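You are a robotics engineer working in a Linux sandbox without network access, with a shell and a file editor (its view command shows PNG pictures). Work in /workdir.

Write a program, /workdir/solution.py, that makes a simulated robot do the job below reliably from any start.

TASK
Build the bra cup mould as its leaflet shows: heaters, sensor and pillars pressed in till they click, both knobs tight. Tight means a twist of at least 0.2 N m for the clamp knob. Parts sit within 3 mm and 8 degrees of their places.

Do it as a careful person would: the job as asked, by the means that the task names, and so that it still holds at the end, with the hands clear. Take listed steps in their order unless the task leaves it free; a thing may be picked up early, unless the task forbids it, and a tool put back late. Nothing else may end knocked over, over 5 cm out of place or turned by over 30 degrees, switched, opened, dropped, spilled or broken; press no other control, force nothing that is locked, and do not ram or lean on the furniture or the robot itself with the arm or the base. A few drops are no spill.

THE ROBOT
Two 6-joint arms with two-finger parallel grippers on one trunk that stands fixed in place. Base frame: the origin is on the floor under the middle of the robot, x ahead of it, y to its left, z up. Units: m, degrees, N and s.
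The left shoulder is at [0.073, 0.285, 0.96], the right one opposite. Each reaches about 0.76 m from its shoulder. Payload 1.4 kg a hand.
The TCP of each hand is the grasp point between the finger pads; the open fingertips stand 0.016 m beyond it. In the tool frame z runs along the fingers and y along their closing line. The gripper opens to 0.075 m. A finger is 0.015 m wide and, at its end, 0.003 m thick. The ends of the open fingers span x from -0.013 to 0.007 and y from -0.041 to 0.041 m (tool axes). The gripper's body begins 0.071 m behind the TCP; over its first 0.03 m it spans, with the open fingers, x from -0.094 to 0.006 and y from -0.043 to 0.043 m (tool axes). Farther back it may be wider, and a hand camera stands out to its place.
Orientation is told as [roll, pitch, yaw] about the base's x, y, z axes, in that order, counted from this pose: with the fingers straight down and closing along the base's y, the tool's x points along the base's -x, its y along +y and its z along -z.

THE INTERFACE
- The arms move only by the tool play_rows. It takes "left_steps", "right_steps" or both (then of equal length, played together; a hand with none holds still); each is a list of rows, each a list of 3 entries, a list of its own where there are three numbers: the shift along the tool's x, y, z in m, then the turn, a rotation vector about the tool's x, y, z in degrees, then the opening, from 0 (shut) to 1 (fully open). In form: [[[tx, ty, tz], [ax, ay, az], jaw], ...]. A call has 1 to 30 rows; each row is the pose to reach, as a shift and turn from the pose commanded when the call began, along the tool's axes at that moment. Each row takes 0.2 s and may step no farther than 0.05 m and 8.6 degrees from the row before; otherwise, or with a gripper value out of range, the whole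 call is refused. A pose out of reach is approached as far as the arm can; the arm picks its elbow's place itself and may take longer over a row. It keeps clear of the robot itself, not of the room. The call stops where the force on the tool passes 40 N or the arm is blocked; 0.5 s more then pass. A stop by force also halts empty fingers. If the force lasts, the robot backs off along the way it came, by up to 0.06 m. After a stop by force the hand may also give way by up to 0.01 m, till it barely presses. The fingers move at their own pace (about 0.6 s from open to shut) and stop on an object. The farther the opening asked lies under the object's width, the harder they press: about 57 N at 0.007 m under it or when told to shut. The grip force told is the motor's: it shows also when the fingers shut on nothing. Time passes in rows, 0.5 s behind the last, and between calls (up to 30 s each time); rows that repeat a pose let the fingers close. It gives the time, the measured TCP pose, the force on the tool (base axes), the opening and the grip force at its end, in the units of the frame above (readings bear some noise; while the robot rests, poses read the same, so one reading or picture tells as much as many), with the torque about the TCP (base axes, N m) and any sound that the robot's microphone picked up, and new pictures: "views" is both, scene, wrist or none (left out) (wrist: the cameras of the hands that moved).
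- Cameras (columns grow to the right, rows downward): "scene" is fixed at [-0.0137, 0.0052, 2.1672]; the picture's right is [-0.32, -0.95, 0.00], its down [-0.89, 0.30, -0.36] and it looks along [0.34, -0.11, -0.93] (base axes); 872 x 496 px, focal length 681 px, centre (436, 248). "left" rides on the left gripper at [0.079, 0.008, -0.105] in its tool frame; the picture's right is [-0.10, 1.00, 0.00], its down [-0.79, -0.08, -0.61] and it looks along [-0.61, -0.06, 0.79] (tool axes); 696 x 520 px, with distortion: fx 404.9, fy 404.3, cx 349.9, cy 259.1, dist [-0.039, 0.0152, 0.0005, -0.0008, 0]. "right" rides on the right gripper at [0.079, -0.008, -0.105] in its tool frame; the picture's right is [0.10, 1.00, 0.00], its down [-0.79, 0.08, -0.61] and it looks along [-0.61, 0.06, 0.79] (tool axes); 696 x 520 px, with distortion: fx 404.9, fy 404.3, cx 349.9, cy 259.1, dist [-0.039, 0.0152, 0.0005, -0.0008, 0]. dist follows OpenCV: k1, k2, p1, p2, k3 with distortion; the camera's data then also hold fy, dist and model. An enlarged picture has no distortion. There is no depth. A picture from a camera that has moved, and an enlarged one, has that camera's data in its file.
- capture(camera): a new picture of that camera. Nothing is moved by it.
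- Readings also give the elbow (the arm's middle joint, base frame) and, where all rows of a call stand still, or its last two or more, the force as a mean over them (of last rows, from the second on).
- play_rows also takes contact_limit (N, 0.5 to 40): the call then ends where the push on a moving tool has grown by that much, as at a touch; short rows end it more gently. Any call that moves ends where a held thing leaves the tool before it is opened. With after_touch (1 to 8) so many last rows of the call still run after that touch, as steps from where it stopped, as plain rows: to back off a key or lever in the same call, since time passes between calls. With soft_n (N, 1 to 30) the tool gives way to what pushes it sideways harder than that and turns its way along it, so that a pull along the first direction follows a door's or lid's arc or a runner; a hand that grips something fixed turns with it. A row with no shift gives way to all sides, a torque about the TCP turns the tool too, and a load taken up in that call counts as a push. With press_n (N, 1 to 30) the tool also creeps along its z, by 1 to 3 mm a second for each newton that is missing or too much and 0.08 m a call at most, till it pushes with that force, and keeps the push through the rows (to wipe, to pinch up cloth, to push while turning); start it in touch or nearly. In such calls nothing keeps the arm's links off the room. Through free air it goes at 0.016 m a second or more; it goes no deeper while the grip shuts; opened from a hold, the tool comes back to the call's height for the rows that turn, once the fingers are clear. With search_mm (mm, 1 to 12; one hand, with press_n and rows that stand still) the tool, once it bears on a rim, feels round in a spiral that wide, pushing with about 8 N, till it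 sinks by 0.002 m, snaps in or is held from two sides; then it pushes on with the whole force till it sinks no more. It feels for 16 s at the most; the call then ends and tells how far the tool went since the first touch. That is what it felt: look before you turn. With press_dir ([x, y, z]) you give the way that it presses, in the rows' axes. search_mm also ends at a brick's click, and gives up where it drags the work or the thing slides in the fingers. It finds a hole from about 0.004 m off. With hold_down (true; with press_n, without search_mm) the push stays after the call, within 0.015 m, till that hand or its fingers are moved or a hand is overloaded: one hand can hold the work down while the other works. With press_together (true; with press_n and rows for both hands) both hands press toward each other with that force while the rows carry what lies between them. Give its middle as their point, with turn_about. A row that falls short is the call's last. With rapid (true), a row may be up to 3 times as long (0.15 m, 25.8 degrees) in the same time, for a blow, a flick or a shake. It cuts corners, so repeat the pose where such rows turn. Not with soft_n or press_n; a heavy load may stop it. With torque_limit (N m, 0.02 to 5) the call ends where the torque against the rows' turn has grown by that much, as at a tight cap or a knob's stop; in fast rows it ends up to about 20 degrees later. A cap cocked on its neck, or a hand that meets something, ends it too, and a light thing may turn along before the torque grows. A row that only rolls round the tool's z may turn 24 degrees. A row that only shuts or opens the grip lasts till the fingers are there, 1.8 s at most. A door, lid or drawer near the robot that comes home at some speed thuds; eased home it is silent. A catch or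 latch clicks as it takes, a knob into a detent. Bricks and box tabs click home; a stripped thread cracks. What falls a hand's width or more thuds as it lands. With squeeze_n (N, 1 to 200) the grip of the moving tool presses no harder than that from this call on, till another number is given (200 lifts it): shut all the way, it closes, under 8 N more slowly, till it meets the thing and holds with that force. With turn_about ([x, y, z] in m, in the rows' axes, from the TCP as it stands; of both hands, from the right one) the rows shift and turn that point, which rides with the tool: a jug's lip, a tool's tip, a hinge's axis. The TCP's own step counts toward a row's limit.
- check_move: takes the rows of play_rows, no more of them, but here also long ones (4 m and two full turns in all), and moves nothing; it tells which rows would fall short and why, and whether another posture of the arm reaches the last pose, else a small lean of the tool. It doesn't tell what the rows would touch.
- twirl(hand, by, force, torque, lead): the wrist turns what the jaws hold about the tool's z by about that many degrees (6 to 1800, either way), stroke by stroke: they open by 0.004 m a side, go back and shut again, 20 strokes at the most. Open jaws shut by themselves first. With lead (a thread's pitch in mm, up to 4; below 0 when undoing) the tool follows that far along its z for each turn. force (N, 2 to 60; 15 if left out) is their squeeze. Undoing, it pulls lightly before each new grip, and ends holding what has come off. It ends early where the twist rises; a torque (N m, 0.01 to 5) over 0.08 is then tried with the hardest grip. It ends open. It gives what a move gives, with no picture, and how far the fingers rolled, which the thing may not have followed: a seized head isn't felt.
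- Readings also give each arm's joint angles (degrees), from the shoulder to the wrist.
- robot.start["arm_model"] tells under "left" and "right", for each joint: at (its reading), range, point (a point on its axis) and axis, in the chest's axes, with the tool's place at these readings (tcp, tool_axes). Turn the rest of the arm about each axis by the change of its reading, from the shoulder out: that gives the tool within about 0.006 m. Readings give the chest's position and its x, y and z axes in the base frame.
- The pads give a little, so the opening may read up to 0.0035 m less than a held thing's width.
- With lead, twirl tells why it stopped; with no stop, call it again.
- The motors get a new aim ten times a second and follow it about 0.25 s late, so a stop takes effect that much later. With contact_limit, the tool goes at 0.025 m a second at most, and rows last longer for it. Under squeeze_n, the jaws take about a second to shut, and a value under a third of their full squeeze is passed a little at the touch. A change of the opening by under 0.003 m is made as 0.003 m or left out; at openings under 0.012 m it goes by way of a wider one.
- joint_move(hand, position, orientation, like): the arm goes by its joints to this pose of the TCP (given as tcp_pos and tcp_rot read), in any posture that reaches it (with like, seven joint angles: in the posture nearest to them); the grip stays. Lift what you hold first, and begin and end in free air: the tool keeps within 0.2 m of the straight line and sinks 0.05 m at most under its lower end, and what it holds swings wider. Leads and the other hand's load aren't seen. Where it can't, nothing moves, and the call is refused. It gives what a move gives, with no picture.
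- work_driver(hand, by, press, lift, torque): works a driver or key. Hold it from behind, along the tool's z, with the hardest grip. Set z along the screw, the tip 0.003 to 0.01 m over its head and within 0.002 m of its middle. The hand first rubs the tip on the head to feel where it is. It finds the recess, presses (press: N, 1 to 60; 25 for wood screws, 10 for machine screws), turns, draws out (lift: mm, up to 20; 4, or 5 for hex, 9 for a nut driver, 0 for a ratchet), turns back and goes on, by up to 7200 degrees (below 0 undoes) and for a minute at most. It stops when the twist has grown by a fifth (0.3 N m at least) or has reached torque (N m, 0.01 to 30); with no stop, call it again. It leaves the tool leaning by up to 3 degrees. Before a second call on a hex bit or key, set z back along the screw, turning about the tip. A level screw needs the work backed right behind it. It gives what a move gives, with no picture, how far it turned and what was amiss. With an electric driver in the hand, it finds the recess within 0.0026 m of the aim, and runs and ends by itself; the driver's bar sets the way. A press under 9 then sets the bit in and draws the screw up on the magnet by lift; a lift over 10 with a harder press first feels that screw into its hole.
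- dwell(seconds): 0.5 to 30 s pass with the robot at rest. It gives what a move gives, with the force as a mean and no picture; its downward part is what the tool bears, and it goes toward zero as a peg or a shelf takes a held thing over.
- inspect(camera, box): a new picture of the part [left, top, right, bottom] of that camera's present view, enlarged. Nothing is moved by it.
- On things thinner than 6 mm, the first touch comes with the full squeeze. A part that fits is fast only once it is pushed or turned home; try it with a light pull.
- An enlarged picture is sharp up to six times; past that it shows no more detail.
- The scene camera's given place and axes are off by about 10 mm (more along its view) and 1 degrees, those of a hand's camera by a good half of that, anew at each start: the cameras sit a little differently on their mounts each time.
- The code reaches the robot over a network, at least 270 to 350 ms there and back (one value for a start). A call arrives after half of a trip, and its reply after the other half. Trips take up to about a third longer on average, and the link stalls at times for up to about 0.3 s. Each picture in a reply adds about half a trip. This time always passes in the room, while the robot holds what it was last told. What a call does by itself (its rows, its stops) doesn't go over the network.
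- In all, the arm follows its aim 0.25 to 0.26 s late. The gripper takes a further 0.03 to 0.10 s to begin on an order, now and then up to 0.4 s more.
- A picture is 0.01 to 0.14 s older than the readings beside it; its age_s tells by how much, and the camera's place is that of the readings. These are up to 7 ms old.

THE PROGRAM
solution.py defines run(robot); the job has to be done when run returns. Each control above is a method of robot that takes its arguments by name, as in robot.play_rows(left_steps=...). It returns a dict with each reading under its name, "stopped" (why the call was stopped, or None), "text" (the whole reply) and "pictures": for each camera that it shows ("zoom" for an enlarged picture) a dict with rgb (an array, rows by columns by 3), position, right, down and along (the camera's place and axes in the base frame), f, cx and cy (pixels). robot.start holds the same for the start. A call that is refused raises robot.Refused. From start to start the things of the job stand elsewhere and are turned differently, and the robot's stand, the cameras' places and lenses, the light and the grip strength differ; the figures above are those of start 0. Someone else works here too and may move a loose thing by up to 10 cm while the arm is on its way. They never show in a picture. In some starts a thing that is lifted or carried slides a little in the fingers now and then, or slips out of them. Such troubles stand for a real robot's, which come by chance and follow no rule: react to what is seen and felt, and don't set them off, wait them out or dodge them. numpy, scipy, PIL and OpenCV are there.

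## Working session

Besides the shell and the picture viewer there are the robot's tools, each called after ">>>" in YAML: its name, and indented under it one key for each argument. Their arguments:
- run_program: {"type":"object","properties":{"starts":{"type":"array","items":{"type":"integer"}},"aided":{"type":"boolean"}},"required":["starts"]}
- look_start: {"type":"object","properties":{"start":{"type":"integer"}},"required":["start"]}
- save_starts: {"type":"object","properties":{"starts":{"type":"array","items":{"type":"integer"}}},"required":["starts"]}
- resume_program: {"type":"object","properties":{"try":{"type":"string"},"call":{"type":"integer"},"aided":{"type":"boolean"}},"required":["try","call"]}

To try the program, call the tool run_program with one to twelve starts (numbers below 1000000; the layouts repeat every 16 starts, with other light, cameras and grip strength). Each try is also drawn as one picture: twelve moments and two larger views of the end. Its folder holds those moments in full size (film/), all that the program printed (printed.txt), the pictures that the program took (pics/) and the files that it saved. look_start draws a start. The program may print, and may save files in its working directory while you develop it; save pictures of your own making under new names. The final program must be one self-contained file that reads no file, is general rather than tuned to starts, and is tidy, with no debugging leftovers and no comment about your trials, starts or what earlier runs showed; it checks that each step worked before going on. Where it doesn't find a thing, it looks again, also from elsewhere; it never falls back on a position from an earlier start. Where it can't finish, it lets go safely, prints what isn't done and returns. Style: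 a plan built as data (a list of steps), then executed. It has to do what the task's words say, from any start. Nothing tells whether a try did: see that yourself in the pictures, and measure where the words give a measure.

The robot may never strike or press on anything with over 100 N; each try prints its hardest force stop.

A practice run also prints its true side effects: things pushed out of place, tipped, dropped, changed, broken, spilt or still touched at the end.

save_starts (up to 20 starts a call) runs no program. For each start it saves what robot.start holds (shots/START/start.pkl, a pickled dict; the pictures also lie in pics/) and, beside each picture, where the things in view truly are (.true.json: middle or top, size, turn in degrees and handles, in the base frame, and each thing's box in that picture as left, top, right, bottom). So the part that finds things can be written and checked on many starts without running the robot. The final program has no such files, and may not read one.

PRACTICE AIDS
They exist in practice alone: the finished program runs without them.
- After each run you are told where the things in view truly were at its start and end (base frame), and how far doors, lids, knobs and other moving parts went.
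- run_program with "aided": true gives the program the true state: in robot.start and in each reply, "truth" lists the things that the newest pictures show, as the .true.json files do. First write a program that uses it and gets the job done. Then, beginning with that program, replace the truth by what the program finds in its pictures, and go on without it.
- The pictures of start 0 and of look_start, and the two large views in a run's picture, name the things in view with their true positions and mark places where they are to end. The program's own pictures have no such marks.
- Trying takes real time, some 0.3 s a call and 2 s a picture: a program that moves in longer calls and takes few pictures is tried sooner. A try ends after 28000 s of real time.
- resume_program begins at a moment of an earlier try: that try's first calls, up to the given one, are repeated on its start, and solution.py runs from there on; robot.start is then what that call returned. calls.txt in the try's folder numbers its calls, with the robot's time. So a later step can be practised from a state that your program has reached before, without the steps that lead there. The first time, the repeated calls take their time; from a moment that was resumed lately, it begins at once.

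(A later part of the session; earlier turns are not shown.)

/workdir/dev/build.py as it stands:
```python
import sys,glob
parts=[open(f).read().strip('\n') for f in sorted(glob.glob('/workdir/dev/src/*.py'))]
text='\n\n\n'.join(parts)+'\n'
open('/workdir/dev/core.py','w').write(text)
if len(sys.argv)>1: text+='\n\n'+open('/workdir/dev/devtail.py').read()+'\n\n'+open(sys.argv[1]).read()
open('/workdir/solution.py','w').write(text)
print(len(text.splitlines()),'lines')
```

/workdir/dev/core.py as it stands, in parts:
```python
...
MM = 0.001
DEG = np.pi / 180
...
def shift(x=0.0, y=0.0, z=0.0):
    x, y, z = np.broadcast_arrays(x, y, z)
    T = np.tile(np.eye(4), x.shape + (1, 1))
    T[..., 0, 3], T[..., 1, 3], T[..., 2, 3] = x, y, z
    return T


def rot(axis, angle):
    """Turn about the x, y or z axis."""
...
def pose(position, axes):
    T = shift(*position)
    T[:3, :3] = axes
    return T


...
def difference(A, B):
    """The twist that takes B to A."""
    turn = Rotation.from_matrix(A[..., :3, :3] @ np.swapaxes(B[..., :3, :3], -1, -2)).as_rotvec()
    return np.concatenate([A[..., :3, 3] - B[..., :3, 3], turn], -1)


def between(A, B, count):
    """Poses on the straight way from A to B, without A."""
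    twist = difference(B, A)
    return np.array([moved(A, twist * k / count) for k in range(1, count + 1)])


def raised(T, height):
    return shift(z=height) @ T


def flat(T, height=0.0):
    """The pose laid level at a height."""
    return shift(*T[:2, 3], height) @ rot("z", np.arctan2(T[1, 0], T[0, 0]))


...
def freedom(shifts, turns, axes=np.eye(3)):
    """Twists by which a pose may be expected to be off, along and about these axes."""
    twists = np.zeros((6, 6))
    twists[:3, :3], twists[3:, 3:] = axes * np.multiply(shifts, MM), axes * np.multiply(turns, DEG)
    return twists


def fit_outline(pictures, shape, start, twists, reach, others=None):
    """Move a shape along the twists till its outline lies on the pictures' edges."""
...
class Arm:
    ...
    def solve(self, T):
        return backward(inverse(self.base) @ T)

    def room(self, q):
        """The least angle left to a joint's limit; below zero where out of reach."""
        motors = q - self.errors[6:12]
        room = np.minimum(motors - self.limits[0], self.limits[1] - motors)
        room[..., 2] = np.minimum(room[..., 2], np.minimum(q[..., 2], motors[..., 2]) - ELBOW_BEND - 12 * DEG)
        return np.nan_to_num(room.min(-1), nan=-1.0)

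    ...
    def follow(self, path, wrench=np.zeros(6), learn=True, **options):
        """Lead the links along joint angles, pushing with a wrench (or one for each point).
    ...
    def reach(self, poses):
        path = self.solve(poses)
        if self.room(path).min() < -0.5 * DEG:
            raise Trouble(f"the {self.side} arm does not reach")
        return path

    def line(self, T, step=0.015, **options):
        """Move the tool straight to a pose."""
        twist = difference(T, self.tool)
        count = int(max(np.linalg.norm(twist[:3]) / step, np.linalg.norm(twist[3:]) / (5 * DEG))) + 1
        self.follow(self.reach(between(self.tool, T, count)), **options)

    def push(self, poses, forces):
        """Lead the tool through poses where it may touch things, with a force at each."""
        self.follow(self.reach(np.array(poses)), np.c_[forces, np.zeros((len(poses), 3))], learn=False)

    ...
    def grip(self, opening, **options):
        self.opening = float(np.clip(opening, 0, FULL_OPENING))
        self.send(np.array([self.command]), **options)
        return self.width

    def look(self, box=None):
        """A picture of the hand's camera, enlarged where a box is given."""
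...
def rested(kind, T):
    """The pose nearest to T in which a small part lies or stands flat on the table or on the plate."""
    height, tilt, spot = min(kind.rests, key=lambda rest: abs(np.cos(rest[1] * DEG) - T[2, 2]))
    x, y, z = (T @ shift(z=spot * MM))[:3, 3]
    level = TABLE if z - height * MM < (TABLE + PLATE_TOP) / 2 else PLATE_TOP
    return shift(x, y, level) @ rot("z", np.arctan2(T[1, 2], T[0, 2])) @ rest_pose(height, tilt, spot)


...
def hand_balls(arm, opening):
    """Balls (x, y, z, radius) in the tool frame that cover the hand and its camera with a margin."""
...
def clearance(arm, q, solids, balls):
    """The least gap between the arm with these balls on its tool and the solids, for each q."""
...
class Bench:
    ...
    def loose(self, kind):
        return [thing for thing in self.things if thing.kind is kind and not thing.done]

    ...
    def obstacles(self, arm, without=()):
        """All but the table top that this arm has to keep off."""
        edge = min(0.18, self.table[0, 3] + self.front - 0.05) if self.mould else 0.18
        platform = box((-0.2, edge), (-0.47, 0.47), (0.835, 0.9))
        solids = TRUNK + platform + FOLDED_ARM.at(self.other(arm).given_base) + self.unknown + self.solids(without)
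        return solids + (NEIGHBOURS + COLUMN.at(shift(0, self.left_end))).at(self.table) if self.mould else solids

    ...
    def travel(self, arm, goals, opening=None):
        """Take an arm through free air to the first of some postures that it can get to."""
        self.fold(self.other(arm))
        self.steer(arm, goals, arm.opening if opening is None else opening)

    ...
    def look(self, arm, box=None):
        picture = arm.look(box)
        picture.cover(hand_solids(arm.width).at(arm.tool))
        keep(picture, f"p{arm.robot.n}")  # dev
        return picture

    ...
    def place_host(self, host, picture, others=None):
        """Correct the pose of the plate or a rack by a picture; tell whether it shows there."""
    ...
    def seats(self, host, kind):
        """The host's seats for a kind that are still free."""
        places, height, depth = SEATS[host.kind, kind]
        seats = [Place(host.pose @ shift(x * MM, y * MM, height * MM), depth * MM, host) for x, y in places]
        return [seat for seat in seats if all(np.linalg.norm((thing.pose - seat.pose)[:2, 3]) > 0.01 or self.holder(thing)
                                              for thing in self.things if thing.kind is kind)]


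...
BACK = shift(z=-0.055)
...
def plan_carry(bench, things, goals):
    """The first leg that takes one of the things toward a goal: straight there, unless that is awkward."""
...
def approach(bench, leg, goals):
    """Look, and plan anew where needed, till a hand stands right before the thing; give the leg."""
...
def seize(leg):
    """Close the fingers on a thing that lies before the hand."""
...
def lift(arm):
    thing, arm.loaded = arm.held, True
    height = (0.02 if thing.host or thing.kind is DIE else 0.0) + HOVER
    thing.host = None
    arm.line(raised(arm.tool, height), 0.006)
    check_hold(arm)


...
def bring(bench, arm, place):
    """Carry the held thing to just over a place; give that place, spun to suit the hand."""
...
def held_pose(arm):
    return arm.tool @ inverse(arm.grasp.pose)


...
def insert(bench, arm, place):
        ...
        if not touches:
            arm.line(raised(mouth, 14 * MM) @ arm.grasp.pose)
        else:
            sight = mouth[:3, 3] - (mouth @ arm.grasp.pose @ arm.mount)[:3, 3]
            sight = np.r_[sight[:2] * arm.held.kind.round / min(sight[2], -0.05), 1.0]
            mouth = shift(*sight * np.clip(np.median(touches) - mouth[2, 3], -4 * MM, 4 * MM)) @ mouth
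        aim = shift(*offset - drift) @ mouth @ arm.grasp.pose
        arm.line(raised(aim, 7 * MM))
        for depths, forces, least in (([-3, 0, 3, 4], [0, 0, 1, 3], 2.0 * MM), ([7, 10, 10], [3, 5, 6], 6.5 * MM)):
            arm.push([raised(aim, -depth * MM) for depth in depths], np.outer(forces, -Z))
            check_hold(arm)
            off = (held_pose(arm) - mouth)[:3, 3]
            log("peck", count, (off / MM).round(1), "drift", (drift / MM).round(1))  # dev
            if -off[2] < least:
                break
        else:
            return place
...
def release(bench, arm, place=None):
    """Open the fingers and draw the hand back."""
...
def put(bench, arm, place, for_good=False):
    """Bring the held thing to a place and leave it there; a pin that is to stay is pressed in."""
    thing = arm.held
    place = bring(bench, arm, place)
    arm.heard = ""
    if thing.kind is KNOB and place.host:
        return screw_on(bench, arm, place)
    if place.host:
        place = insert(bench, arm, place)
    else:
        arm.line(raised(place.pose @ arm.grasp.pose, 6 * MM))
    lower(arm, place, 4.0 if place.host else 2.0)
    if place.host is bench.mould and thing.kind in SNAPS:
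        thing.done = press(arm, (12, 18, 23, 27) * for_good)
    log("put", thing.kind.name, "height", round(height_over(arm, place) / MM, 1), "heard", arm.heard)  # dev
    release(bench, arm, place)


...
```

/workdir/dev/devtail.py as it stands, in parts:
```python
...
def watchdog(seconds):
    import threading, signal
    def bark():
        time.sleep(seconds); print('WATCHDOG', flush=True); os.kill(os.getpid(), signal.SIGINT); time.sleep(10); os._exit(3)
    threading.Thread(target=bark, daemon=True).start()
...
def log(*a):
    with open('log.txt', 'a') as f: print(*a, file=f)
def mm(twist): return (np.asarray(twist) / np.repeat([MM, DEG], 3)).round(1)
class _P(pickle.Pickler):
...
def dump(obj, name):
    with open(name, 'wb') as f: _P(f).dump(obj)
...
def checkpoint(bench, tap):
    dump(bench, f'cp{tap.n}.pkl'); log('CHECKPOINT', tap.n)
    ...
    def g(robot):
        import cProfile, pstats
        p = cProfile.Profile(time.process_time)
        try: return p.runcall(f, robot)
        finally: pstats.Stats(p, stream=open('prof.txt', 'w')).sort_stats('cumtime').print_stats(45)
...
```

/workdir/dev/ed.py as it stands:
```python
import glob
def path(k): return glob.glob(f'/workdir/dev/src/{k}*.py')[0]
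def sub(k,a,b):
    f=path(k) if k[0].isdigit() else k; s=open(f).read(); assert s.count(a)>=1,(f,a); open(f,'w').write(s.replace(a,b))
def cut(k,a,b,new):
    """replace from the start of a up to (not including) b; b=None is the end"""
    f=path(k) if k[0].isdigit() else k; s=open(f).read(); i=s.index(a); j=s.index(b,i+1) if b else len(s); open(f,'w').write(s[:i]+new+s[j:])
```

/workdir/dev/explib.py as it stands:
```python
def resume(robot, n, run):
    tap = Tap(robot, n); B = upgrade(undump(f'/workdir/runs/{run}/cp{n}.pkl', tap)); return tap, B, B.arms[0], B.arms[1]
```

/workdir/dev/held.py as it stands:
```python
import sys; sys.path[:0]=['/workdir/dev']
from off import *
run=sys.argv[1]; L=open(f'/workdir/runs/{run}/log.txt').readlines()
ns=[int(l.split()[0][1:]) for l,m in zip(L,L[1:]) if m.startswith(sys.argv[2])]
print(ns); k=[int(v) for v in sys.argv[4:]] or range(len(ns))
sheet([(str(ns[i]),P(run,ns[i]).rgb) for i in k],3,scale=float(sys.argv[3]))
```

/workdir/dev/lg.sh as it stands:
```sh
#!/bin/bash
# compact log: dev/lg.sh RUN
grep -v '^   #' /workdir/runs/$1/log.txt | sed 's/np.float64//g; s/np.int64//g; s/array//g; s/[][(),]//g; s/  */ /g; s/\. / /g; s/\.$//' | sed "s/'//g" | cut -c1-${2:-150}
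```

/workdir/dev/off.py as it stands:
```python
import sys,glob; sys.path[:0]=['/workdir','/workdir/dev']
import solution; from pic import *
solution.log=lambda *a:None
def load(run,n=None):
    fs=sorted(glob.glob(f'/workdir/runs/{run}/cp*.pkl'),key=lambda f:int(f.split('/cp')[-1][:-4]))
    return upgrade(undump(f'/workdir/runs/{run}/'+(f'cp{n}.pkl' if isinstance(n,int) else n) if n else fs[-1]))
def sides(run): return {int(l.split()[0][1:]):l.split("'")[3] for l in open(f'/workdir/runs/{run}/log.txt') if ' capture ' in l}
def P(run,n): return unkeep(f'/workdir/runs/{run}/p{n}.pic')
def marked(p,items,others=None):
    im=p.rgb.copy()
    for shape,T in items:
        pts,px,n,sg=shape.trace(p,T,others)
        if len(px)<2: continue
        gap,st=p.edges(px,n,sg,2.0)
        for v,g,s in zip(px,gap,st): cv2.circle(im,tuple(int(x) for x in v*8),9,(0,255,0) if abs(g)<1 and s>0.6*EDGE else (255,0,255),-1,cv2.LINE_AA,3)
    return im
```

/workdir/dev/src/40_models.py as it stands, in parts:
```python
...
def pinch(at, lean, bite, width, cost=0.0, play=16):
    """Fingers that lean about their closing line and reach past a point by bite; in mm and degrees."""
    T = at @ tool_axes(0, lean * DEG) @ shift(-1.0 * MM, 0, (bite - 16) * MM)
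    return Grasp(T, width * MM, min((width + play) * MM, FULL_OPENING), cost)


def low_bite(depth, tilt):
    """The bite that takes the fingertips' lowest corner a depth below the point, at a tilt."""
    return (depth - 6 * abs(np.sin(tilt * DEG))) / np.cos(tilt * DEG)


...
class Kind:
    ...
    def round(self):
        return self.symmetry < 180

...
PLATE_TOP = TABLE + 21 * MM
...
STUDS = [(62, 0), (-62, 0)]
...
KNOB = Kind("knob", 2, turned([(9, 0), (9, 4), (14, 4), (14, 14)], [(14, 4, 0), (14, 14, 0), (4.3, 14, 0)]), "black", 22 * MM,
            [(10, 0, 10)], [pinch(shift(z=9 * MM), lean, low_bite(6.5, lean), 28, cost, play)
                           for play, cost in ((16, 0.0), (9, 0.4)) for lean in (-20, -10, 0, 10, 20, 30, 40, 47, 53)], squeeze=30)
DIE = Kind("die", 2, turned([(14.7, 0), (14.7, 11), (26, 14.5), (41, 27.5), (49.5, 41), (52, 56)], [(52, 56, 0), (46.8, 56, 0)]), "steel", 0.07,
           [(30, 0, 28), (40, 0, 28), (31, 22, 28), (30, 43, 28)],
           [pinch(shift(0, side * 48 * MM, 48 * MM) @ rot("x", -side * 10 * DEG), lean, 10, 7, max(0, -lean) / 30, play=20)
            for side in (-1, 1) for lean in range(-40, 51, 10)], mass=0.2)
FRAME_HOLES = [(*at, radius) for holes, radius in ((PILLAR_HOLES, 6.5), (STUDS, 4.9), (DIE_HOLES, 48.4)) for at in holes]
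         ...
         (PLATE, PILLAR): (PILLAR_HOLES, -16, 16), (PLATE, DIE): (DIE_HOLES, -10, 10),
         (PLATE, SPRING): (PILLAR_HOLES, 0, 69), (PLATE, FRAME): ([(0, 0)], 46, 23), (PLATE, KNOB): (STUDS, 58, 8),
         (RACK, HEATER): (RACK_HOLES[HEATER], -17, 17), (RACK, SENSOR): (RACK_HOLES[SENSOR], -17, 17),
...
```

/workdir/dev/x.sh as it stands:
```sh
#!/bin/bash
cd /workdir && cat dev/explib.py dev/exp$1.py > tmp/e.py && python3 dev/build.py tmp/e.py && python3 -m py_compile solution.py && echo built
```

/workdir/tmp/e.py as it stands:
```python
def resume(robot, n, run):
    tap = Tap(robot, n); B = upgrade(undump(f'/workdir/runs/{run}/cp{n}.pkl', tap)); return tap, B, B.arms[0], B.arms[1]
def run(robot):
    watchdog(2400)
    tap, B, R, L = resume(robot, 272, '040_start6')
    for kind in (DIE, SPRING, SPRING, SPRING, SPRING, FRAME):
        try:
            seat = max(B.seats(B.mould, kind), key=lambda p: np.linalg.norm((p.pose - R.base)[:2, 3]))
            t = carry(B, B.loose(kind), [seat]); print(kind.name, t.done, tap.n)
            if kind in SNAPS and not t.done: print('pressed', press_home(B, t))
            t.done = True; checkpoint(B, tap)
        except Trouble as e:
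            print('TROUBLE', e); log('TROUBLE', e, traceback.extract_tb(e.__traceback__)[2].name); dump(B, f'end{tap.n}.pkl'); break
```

View /workdir/tmp/m.png

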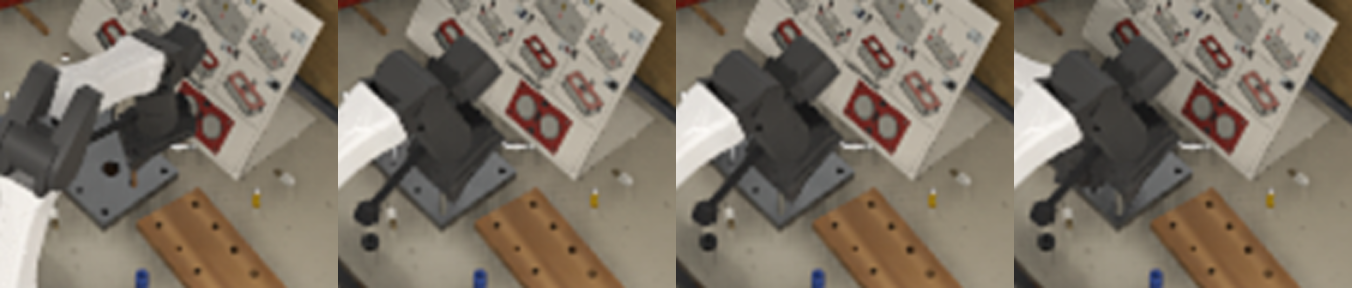

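```bash
cd /workdir; python3 - <<'E'
import sys; sys.path[:0]=['dev']
from ed import *
sub('40','for lean in range(-40, 51, 10)], mass=0.2','for lean in range(-10, 51, 10)], mass=0.2')
sub('40','lean, 10, 7, max(0, -lean) / 30, play=20)','lean, 10, 7, play=20)')
sub('40','pinch(shift(z=9 * MM), lean, low_bite(6.5, lean), 28, cost, play)','pinch(shift(z=11 * MM), lean, low_bite(9, lean), 28, cost, play)')
sub('40','47, 53)], squeeze=30)','47, 53)])')
E
cat > dev/exp16.py <<'E'
def run(robot):
    watchdog(1500)
    tap, B, R, L = resume(robot, 117, '021_start6')
    for t in B.things:
        if t.kind.small and not t.host: t.pose = rested(t.kind, t.pose)
    KNOB.grasps = [g for g in KNOB.grasps if 38 < np.arccos(-g.pose[2, 2]) / DEG < 48]
    seat = B.seats(B.mould, KNOB)[0]
    for _ in range(3):
        leg = approach(B, plan_carry(B, B.loose(KNOB), [seat]), [seat]); seize(leg); lift(leg.arm); arm = leg.arm
        if leg.place is seat: break
        put(B, arm, leg.place)
    place = bring(B, arm, leg.place); checkpoint(B, tap); print(arm.side, tap.n)
    for offset in np.array([(0, 0), (0, 0), (0, 0), (1.5, 0), (0, 1.5), (-1.5, 0), (0, -1.5), (4, 0)]) * MM:
        mouth = shift(*offset, place.depth) @ place.pose
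        for h in (12, 7): arm.line(raised(mouth, h * MM) @ arm.grasp.pose)
        arm.push([raised(mouth, -depth * MM) @ arm.grasp.pose for depth in (-3, 0, 3, 5, 7)], np.outer([0, 0, 1, 3, 4], -Z))
        p = B.look(arm)
        log('touch', tap.n, offset / MM, mm(difference(held_pose(arm), raised(place.pose, place.depth))), [(t['centre'], t['tilt']) for t in tap.truth if t['name'] == 'clamp knob'])
        dump(B, f'cp{tap.n}.pkl')
        arm.push(between(arm.tool, raised(arm.tool, 12 * MM), 2), np.zeros((2, 3)))
E
dev/x.sh 16
```

```text
1996 lines
built
```

>>> resume_program:
  try: "021_start6"
  call: 117
  aided: true

```text
start 6: the program ran to its end; ended at 399 s after 54 calls; force stops 0; side effects: cm nut1 is still touched; picture: runs/042_start6/film.png
truly, at the start (base frame, m): die spring middle [0.336, -0.289, 0.763], turned 168.0 degrees; die spring middle [0.269, -0.31, 0.763], turned -16.0 degrees; die spring middle [0.282, 0.018, 0.763], turned 12.0 degrees; die spring middle [0.483, -0.552, 0.763], turned 78.0 degrees; cup die middle [0.324, 0.423, 0.77], turned 8.0 degrees; cup die middle [0.324, 0.188, 0.78], turned -83.0 degrees; clamp frame middle [0.566, 0.376, 0.766], turned -17.0 degrees; guide pillar middle [0.495, -0.238, 0.787], turned -97.0 degrees; guide pillar middle [0.489, -0.288, 0.787], turned -97.0 degrees; guide pillar middle [0.482, -0.337, 0.787], turned -97.0 degrees; guide pillar middle [0.476, -0.387, 0.787], turned -97.0 degrees; heater cartridge middle [0.241, -0.254, 0.748], turned 41.0 degrees; heater cartridge middle [0.648, -0.284, 0.748], turned 3.0 degrees; heater cartridge middle [0.283, -0.047, 0.748], turned -167.0 degrees; heater cartridge middle [0.315, -0.108, 0.748], turned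 149.0 degrees; heat sensor middle [0.588, -0.283, 0.746], turned -47.0 degrees
truly, at the end (base frame, m): die spring middle [0.336, -0.289, 0.763], turned 168.0 degrees; die spring middle [0.269, -0.31, 0.763], turned -16.0 degrees; die spring middle [0.483, -0.552, 0.763], turned 78.0 degrees; cup die middle [0.324, 0.423, 0.77], turned 8.0 degrees; cup die middle [0.324, 0.188, 0.78], turned -83.0 degrees; clamp frame middle [0.566, 0.376, 0.766], turned -17.0 degrees; guide pillar middle [0.495, -0.238, 0.787], turned -97.0 degrees; guide pillar middle [0.489, -0.288, 0.787], turned -97.0 degrees; guide pillar middle [0.482, -0.337, 0.787], turned -97.0 degrees; guide pillar middle [0.476, -0.387, 0.787], turned -97.0 degrees; heater cartridge middle [0.241, -0.254, 0.748], turned 41.0 degrees; heater cartridge middle [0.648, -0.284, 0.748], turned 3.0 degrees; heater cartridge middle [0.283, -0.047, 0.748], turned -167.0 degrees; heater cartridge middle [0.315, -0.108, 0.748], turned 149.0 degrees; heat sensor middle [0.588, -0.283, 0.746], turned -47.0 degrees; clamp knob middle [0.502, -0.035, 0.839], turned -56.0 degrees
left 131
```

```bash
cd /workdir; dev/lg.sh 042_start6 130; python3 dev/held.py 042_start6 'touch' 0.5 0 1 7
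```

```text
plan knob 4.2 4 0r0:0.6 1r0:1.1
plan knob 4.0 4 0l0:0.4 1l0:1.1
recheck knob 0.93 0.92 103 -0.3 -0.5 -1.6 0.2 -0.1 -0 
recheck knob 0.82 0.89 134 -0.3 0.9 0.2 1.6 0.3 2.2
seize knob left miss 1.5 -1.5 0.2 0.2 0.3 0.2 tilt 40
held knob 0.7 115 1.2 0.1 0.4 0.1 1.3 -0 
host plate 0.77 229 -1.1 -1.2 0.1 0 0.2 -0.1
CHECKPOINT 131
touch 135 0 0 2.5 0.3 -5.7 0.1 -0.6 0.1 0.502 -0.035 0.829 0
touch 140 0 0 0.2 0.6 1.9 -0.2 -0.3 -0 0.499 -0.036 0.836 0
touch 145 0 0 2.3 -0.1 -5.8 -0.2 -0.4 0.3 0.502 -0.035 0.829 0
touch 150 1.5 0 2.3 0.5 -5.4 -0.1 -0.4 -0 0.502 -0.035 0.829 0
touch 155 0 1.5 0 1.8 1.5 -0.1 -0.4 -0 0.5 -0.033 0.836 0
touch 160 -1.5 0 -3.1 0.5 1 -0.1 -0.2 0 0.497 -0.034 0.836 0
touch 165 0 -1.5 -0.4 -1.7 1.2 -0 -0.2 0.1 0.5 -0.036 0.836 0
touch 170 4 0 3.5 -1.1 0.5 -0.1 -0 -0.2 0.504 -0.036 0.835 0
[135, 140, 145, 150, 155, 160, 165, 170]
```

View /workdir/tmp/m.png

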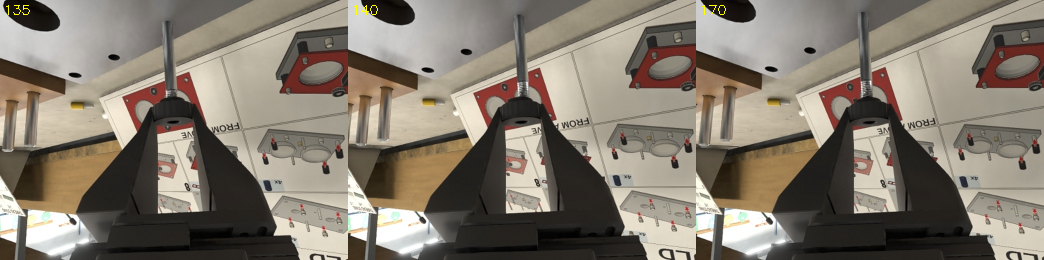

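```bash
cd /workdir; python3 - <<'E'
import sys; sys.path[:0]=['dev']
from ed import *
sub('40','(STUDS, 58, 8)','(STUDS, 59.5, 7)')
sub('80','([7, 10, 10], [3, 5, 6], 6.5 * MM)','([7, 10, 10], [3, 5, 6], min(0.55 * place.depth, 6.5 * MM))')
sub('80','''    if thing.kind is KNOB and place.host:
        return screw_on(bench, arm, place)
''','')
E
cat > dev/src/85_knobs.py <<'E'
# ------------------------------------------------------------------ turning the knobs


def swing(bench, arm, knob, grasp):
    """The tool's poses, seen from a knob, through which a grasp has room to turn it clockwise."""
    tools = rot("z", -np.arange(0, 720, 6) * DEG) @ grasp.pose
    q = arm.solve(flat(knob.pose, PLATE_TOP + 52 * MM) @ tools)
    balls = hand_balls(arm, grasp.opening)
    free = arm.room(q) > 6 * DEG
    free[free] = clearance(arm, q[free], bench.obstacles(arm, [knob]), balls[balls[:, 2] < -0.01]) > 3 * MM
    runs = np.split(np.arange(len(q)), np.flatnonzero(np.diff(free)) + 1)
    return tools[max((run for run in runs if free[run[0]]), key=len, default=[])]
E
cat > dev/exp17.py <<'E'
def run(robot):
    watchdog(1500)
    tap, B, R, L = resume(robot, 135, '042_start6'); arm = L
    knob = arm.held; place = B.seats(B.mould, KNOB)[0]
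    release(B, arm, place)
    for a in B.arms: log(a.side, [(round(np.arccos(-g.pose[2, 2]) / DEG), 6 * len(swing(B, a, knob, g))) for g in KNOB.grasps[:9]])
    grasp = KNOB.grasps[6]; tools = swing(B, arm, knob, grasp); k = max(0, (len(tools) - 21) // 2); tools = tools[k:k + 21]
    B.travel(arm, [arm.reach(knob.pose @ tools[-1] @ BACK)], grasp.opening)
    arm.line(knob.pose @ tools[-1], 0.008)
    for stroke in range(26):
        if stroke % 2 == 0:
            p = B.look(arm); B.place_host(B.mould, p)
            fit = fit_outline([p], KNOB.shape, knob.pose, freedom([0.7, 0.7, 2], [0.1] * 3), 3 * MM)
            knob.pose = raised(knob.pose, fit.pose[2, 3] - knob.pose[2, 3])
            log('knob', round(fit.support, 2), round((fit.pose[2, 3] - B.mould.pose[2, 3]) / MM, 1), [(t['centre'], t['yaw']) for t in tap.truth if t['name'] == 'clamp knob' and t['centre'][2] > .8])
        arm.follow(arm.reach(knob.pose @ tools[::-1]), learn=False)
        m0 = mm(difference(arm.tool, knob.pose @ tools[0])); w = arm.grip(0); t0 = arm.reply['left_torque']
        arm.heard = ''
        arm.push(knob.pose @ tools, np.outer(np.full(len(tools), 2), -Z))
        log('stroke', stroke, m0[:3], w, arm.width, mm(difference(arm.tool, knob.pose @ tools[-1])), t0[2], arm.reply['left_torque'], arm.reply['left_wrist_force'], arm.heard)
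        arm.grip(grasp.opening)
    checkpoint(B, tap)
E
dev/x.sh 17
```

```text
2010 lines
built
```

>>> resume_program:
  try: "042_start6"
  call: 135
  aided: true

```text
start 6: the program ran to its end; ended at 791 s after 227 calls; force stops 0; side effects: none; picture: runs/043_start6/film.png
truly, at the start (base frame, m): die spring middle [0.336, -0.289, 0.763], turned 168.0 degrees; die spring middle [0.269, -0.31, 0.763], turned -16.0 degrees; die spring middle [0.282, 0.018, 0.763], turned 12.0 degrees; die spring middle [0.483, -0.552, 0.763], turned 78.0 degrees; cup die middle [0.324, 0.423, 0.77], turned 8.0 degrees; cup die middle [0.324, 0.188, 0.78], turned -83.0 degrees; clamp frame middle [0.566, 0.376, 0.766], turned -17.0 degrees; guide pillar middle [0.495, -0.238, 0.787], turned -97.0 degrees; guide pillar middle [0.489, -0.288, 0.787], turned -97.0 degrees; guide pillar middle [0.482, -0.337, 0.787], turned -97.0 degrees; guide pillar middle [0.476, -0.387, 0.787], turned -97.0 degrees; heater cartridge middle [0.241, -0.254, 0.748], turned 41.0 degrees; heater cartridge middle [0.648, -0.284, 0.748], turned 3.0 degrees; heater cartridge middle [0.283, -0.047, 0.748], turned -167.0 degrees; heater cartridge middle [0.315, -0.108, 0.748], turned 149.0 degrees; heat sensor middle [0.588, -0.283, 0.746], turned -47.0 degrees
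truly, at the end (base frame, m): die spring middle [0.336, -0.289, 0.763], turned 168.0 degrees; die spring middle [0.269, -0.31, 0.763], turned -16.0 degrees; die spring middle [0.483, -0.552, 0.763], turned 78.0 degrees; cup die middle [0.324, 0.423, 0.77], turned 8.0 degrees; cup die middle [0.324, 0.188, 0.78], turned -83.0 degrees; clamp frame middle [0.566, 0.376, 0.766], turned -17.0 degrees; guide pillar middle [0.495, -0.238, 0.787], turned -97.0 degrees; guide pillar middle [0.489, -0.288, 0.787], turned -97.0 degrees; guide pillar middle [0.482, -0.337, 0.787], turned -97.0 degrees; guide pillar middle [0.476, -0.387, 0.787], turned -97.0 degrees; heater cartridge middle [0.241, -0.254, 0.748], turned 41.0 degrees; heater cartridge middle [0.648, -0.284, 0.748], turned 3.0 degrees; heater cartridge middle [0.283, -0.047, 0.748], turned -167.0 degrees; heater cartridge middle [0.315, -0.108, 0.748], turned 149.0 degrees; heat sensor middle [0.588, -0.283, 0.746], turned -47.0 degrees; clamp knob middle [0.502, -0.035, 0.821], turned -54.0 degrees
```

```bash
cd /workdir; dev/lg.sh 043_start6 130 | grep -v '^host'
```

```text
right 20 30 10 30 0 30 10 222 20 186 30 174 40 174 47 168 53 162
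left 20 12 10 0 0 0 10 0 20 66 30 126 40 138 47 144 53 150
knob 0.69 59.3 0.502 -0.035 0.829 -54.0
stroke 0 0.3 -0.2 1.4 0.0251 0.0251 -0.5 2 1.1 0.8 -0.1 -0 -0.07 0.04 -0.2 0.02 -4.7 2.4 1.0 
stroke 1 -0.4 -0.4 0.9 0.0259 0.0259 -1.1 0.7 -0.2 0.6 -0.3 -0.1 -0.02 0.02 0.01 0.05 -2.9 -0.2 1.0 
knob 0.57 58.7 0.502 -0.035 0.828 68.0
stroke 2 -0.4 -1 0.7 0.0254 0.0251 0.5 4.1 -0.2 0.7 -0.1 0.2 0.0 0.06 0.0 0.07 -4.5 1.8 0.7 
stroke 3 -0.2 -0.8 0.5 0.0251 0.0251 0.3 3.2 -0.5 0.7 -0 0.4 -0.05 0.04 0.12 0.06 -3.1 1.4 1.6 
knob 0.73 58.5 0.502 -0.035 0.827 -171.0
stroke 4 -0.3 -1.3 1.1 0.0259 0.0257 -0.1 2.9 0.5 0.7 -0.4 0.8 -0.03 0.07 0.18 0.01 -3.5 2.0 0.9 
stroke 5 0.2 -1.5 0.9 0.0254 0.0254 0.5 2.8 0.1 0.5 -0.4 0.7 0.0 0.06 0.03 0.06 -3.6 0.5 1.7 
knob 0.73 58.0 0.502 -0.035 0.826 -50.0
stroke 6 0.4 -1.3 0.1 0.0251 0.0248 0.3 3.4 -0.5 1.1 -0.6 -0.7 0.03 -0.05 -0.42 0.07 -6.3 2.1 1.7 
stroke 7 -0.1 -0.7 1.5 0.0257 0.0257 0.5 4.1 0.6 0.8 -0.4 0.2 -0.02 0.02 -0.23 0.05 -6.6 3.4 2.8 
knob 0.64 57.3 0.502 -0.035 0.826 70.0
stroke 8 0.3 -0.1 1.5 0.0254 0.0254 1.1 3.9 1.1 0.4 -0.4 0.6 -0.05 0.12 0.03 0.04 -3.6 1.6 2.6 
stroke 9 0.6 -0.7 1.9 0.0248 0.0248 0.5 2.6 0.7 0.8 -0.4 -0.1 -0.03 -0.03 -0.16 0.05 -4.1 1.8 2.5 
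knob 0.64 56.7 0.502 -0.035 0.825 -170.0
stroke 10 0.8 -0.2 0.3 0.0257 0.0257 -0.6 1.4 -0.4 0.6 -0.3 0.1 0.03 0.24 -0.12 0.07 -4.7 2.4 2.9 
stroke 11 0.7 -0.3 0.6 0.0254 0.0254 -0.3 1.8 -0.5 0.4 0.1 -0.3 -0.01 -0.15 -0.2 0.05 -6.6 3.1 1.5 
knob 0.58 55.8 0.502 -0.035 0.824 -51.0
stroke 12 0.8 0.1 2.5 0.0251 0.0248 -0.6 0.4 0.5 0.7 -0.2 -0.2 -0.01 -0.02 -0.54 0.05 -7.6 3.3 1.2 
stroke 13 0.1 0.2 1.9 0.0257 0.0257 -0.4 1 0.8 0.3 -0.3 -0.1 0.02 0.07 0.01 0.06 -4.1 0.7 1.1 
knob 0.66 55.0 0.502 -0.035 0.823 70.0
stroke 14 1 -1.7 1.6 0.0254 0.0254 0.4 1.9 0.5 0.1 0.1 0.5 -0.01 -0.11 0.11 0.06 -3.2 1.2 2.1 
stroke 15 0.5 -0.3 1.4 0.0251 0.0248 -0.6 0.9 -0.2 0.5 -0.5 0.1 -0.02 0.09 -0.12 0.03 -4.0 1.9 1.3 
knob 0.69 54.3 0.502 -0.035 0.822 -169.0
stroke 16 0.2 -0.8 1 0.0257 0.0257 -0.2 1.7 0.1 0.7 -0.2 0.8 -0.01 0.12 0.22 0.03 -3.1 1.3 1.5 
stroke 17 1.3 -0.6 2.3 0.0257 0.0254 -0.1 1.6 1.1 0.7 -0.2 0.7 0.0 -0.04 -0.21 0.27 -5.4 1.9 2.1 
knob 0.64 53.5 0.502 -0.035 0.821 -48.0
stroke 18 0.9 -0.3 0.5 0.0248 0.0251 0.2 -2.8 0.1 0.6 0.2 2.9 -0.26 0.11 -0.09 0.73 -4.2 -1.0 1.3 
stroke 19 0.6 -0 0.4 0.0251 0.0251 -0.3 -2.9 -0.1 0.7 0.3 2.5 -0.21 0.16 -0.07 0.78 -4.3 0.1 0.8 
knob 0.69 53.0 0.502 -0.035 0.821 -54.0
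stroke 20 0.7 -0.3 1.3 0.0251 0.0251 -0.1 -0 0.5 0.6 0.7 2.5 -0.12 0.06 -0.29 0.83 -4.7 0.2 0.7 
stroke 21 -0.1 -0.6 0.8 0.0251 0.0251 -0.2 -1.2 -0 0.7 0.5 2.1 -0.11 0.1 -0.41 0.87 -6.9 -0.3 1.1 
knob 0.68 52.5 0.502 -0.035 0.821 -54.0
stroke 22 0.7 0.8 1.6 0.0251 0.0251 -0.5 -2.9 0.2 0.5 0.6 2 -0.15 0.08 -0.36 0.79 -6.1 -0.3 0.4 
stroke 23 0.8 -0.5 1.1 0.0251 0.0251 -0.5 0.3 0.8 0.7 0.8 2.8 -0.11 -0.07 -0.36 0.97 -6.7 0.7 1.8 
knob 0.59 52.6 0.502 -0.035 0.821 -54.0
stroke 24 0.7 0.1 0.2 0.0251 0.0251 -0.4 -0.6 0.1 0.9 0.6 2.6 -0.05 0.06 -0.33 0.75 -5.9 0.0 1.5 
stroke 25 0.5 0.2 1.2 0.0251 0.0251 0.2 1 0.1 0.8 0.8 3 -0.23 0.02 -0.55 1.03 -7.0 0.5 2.5 
CHECKPOINT 362
```

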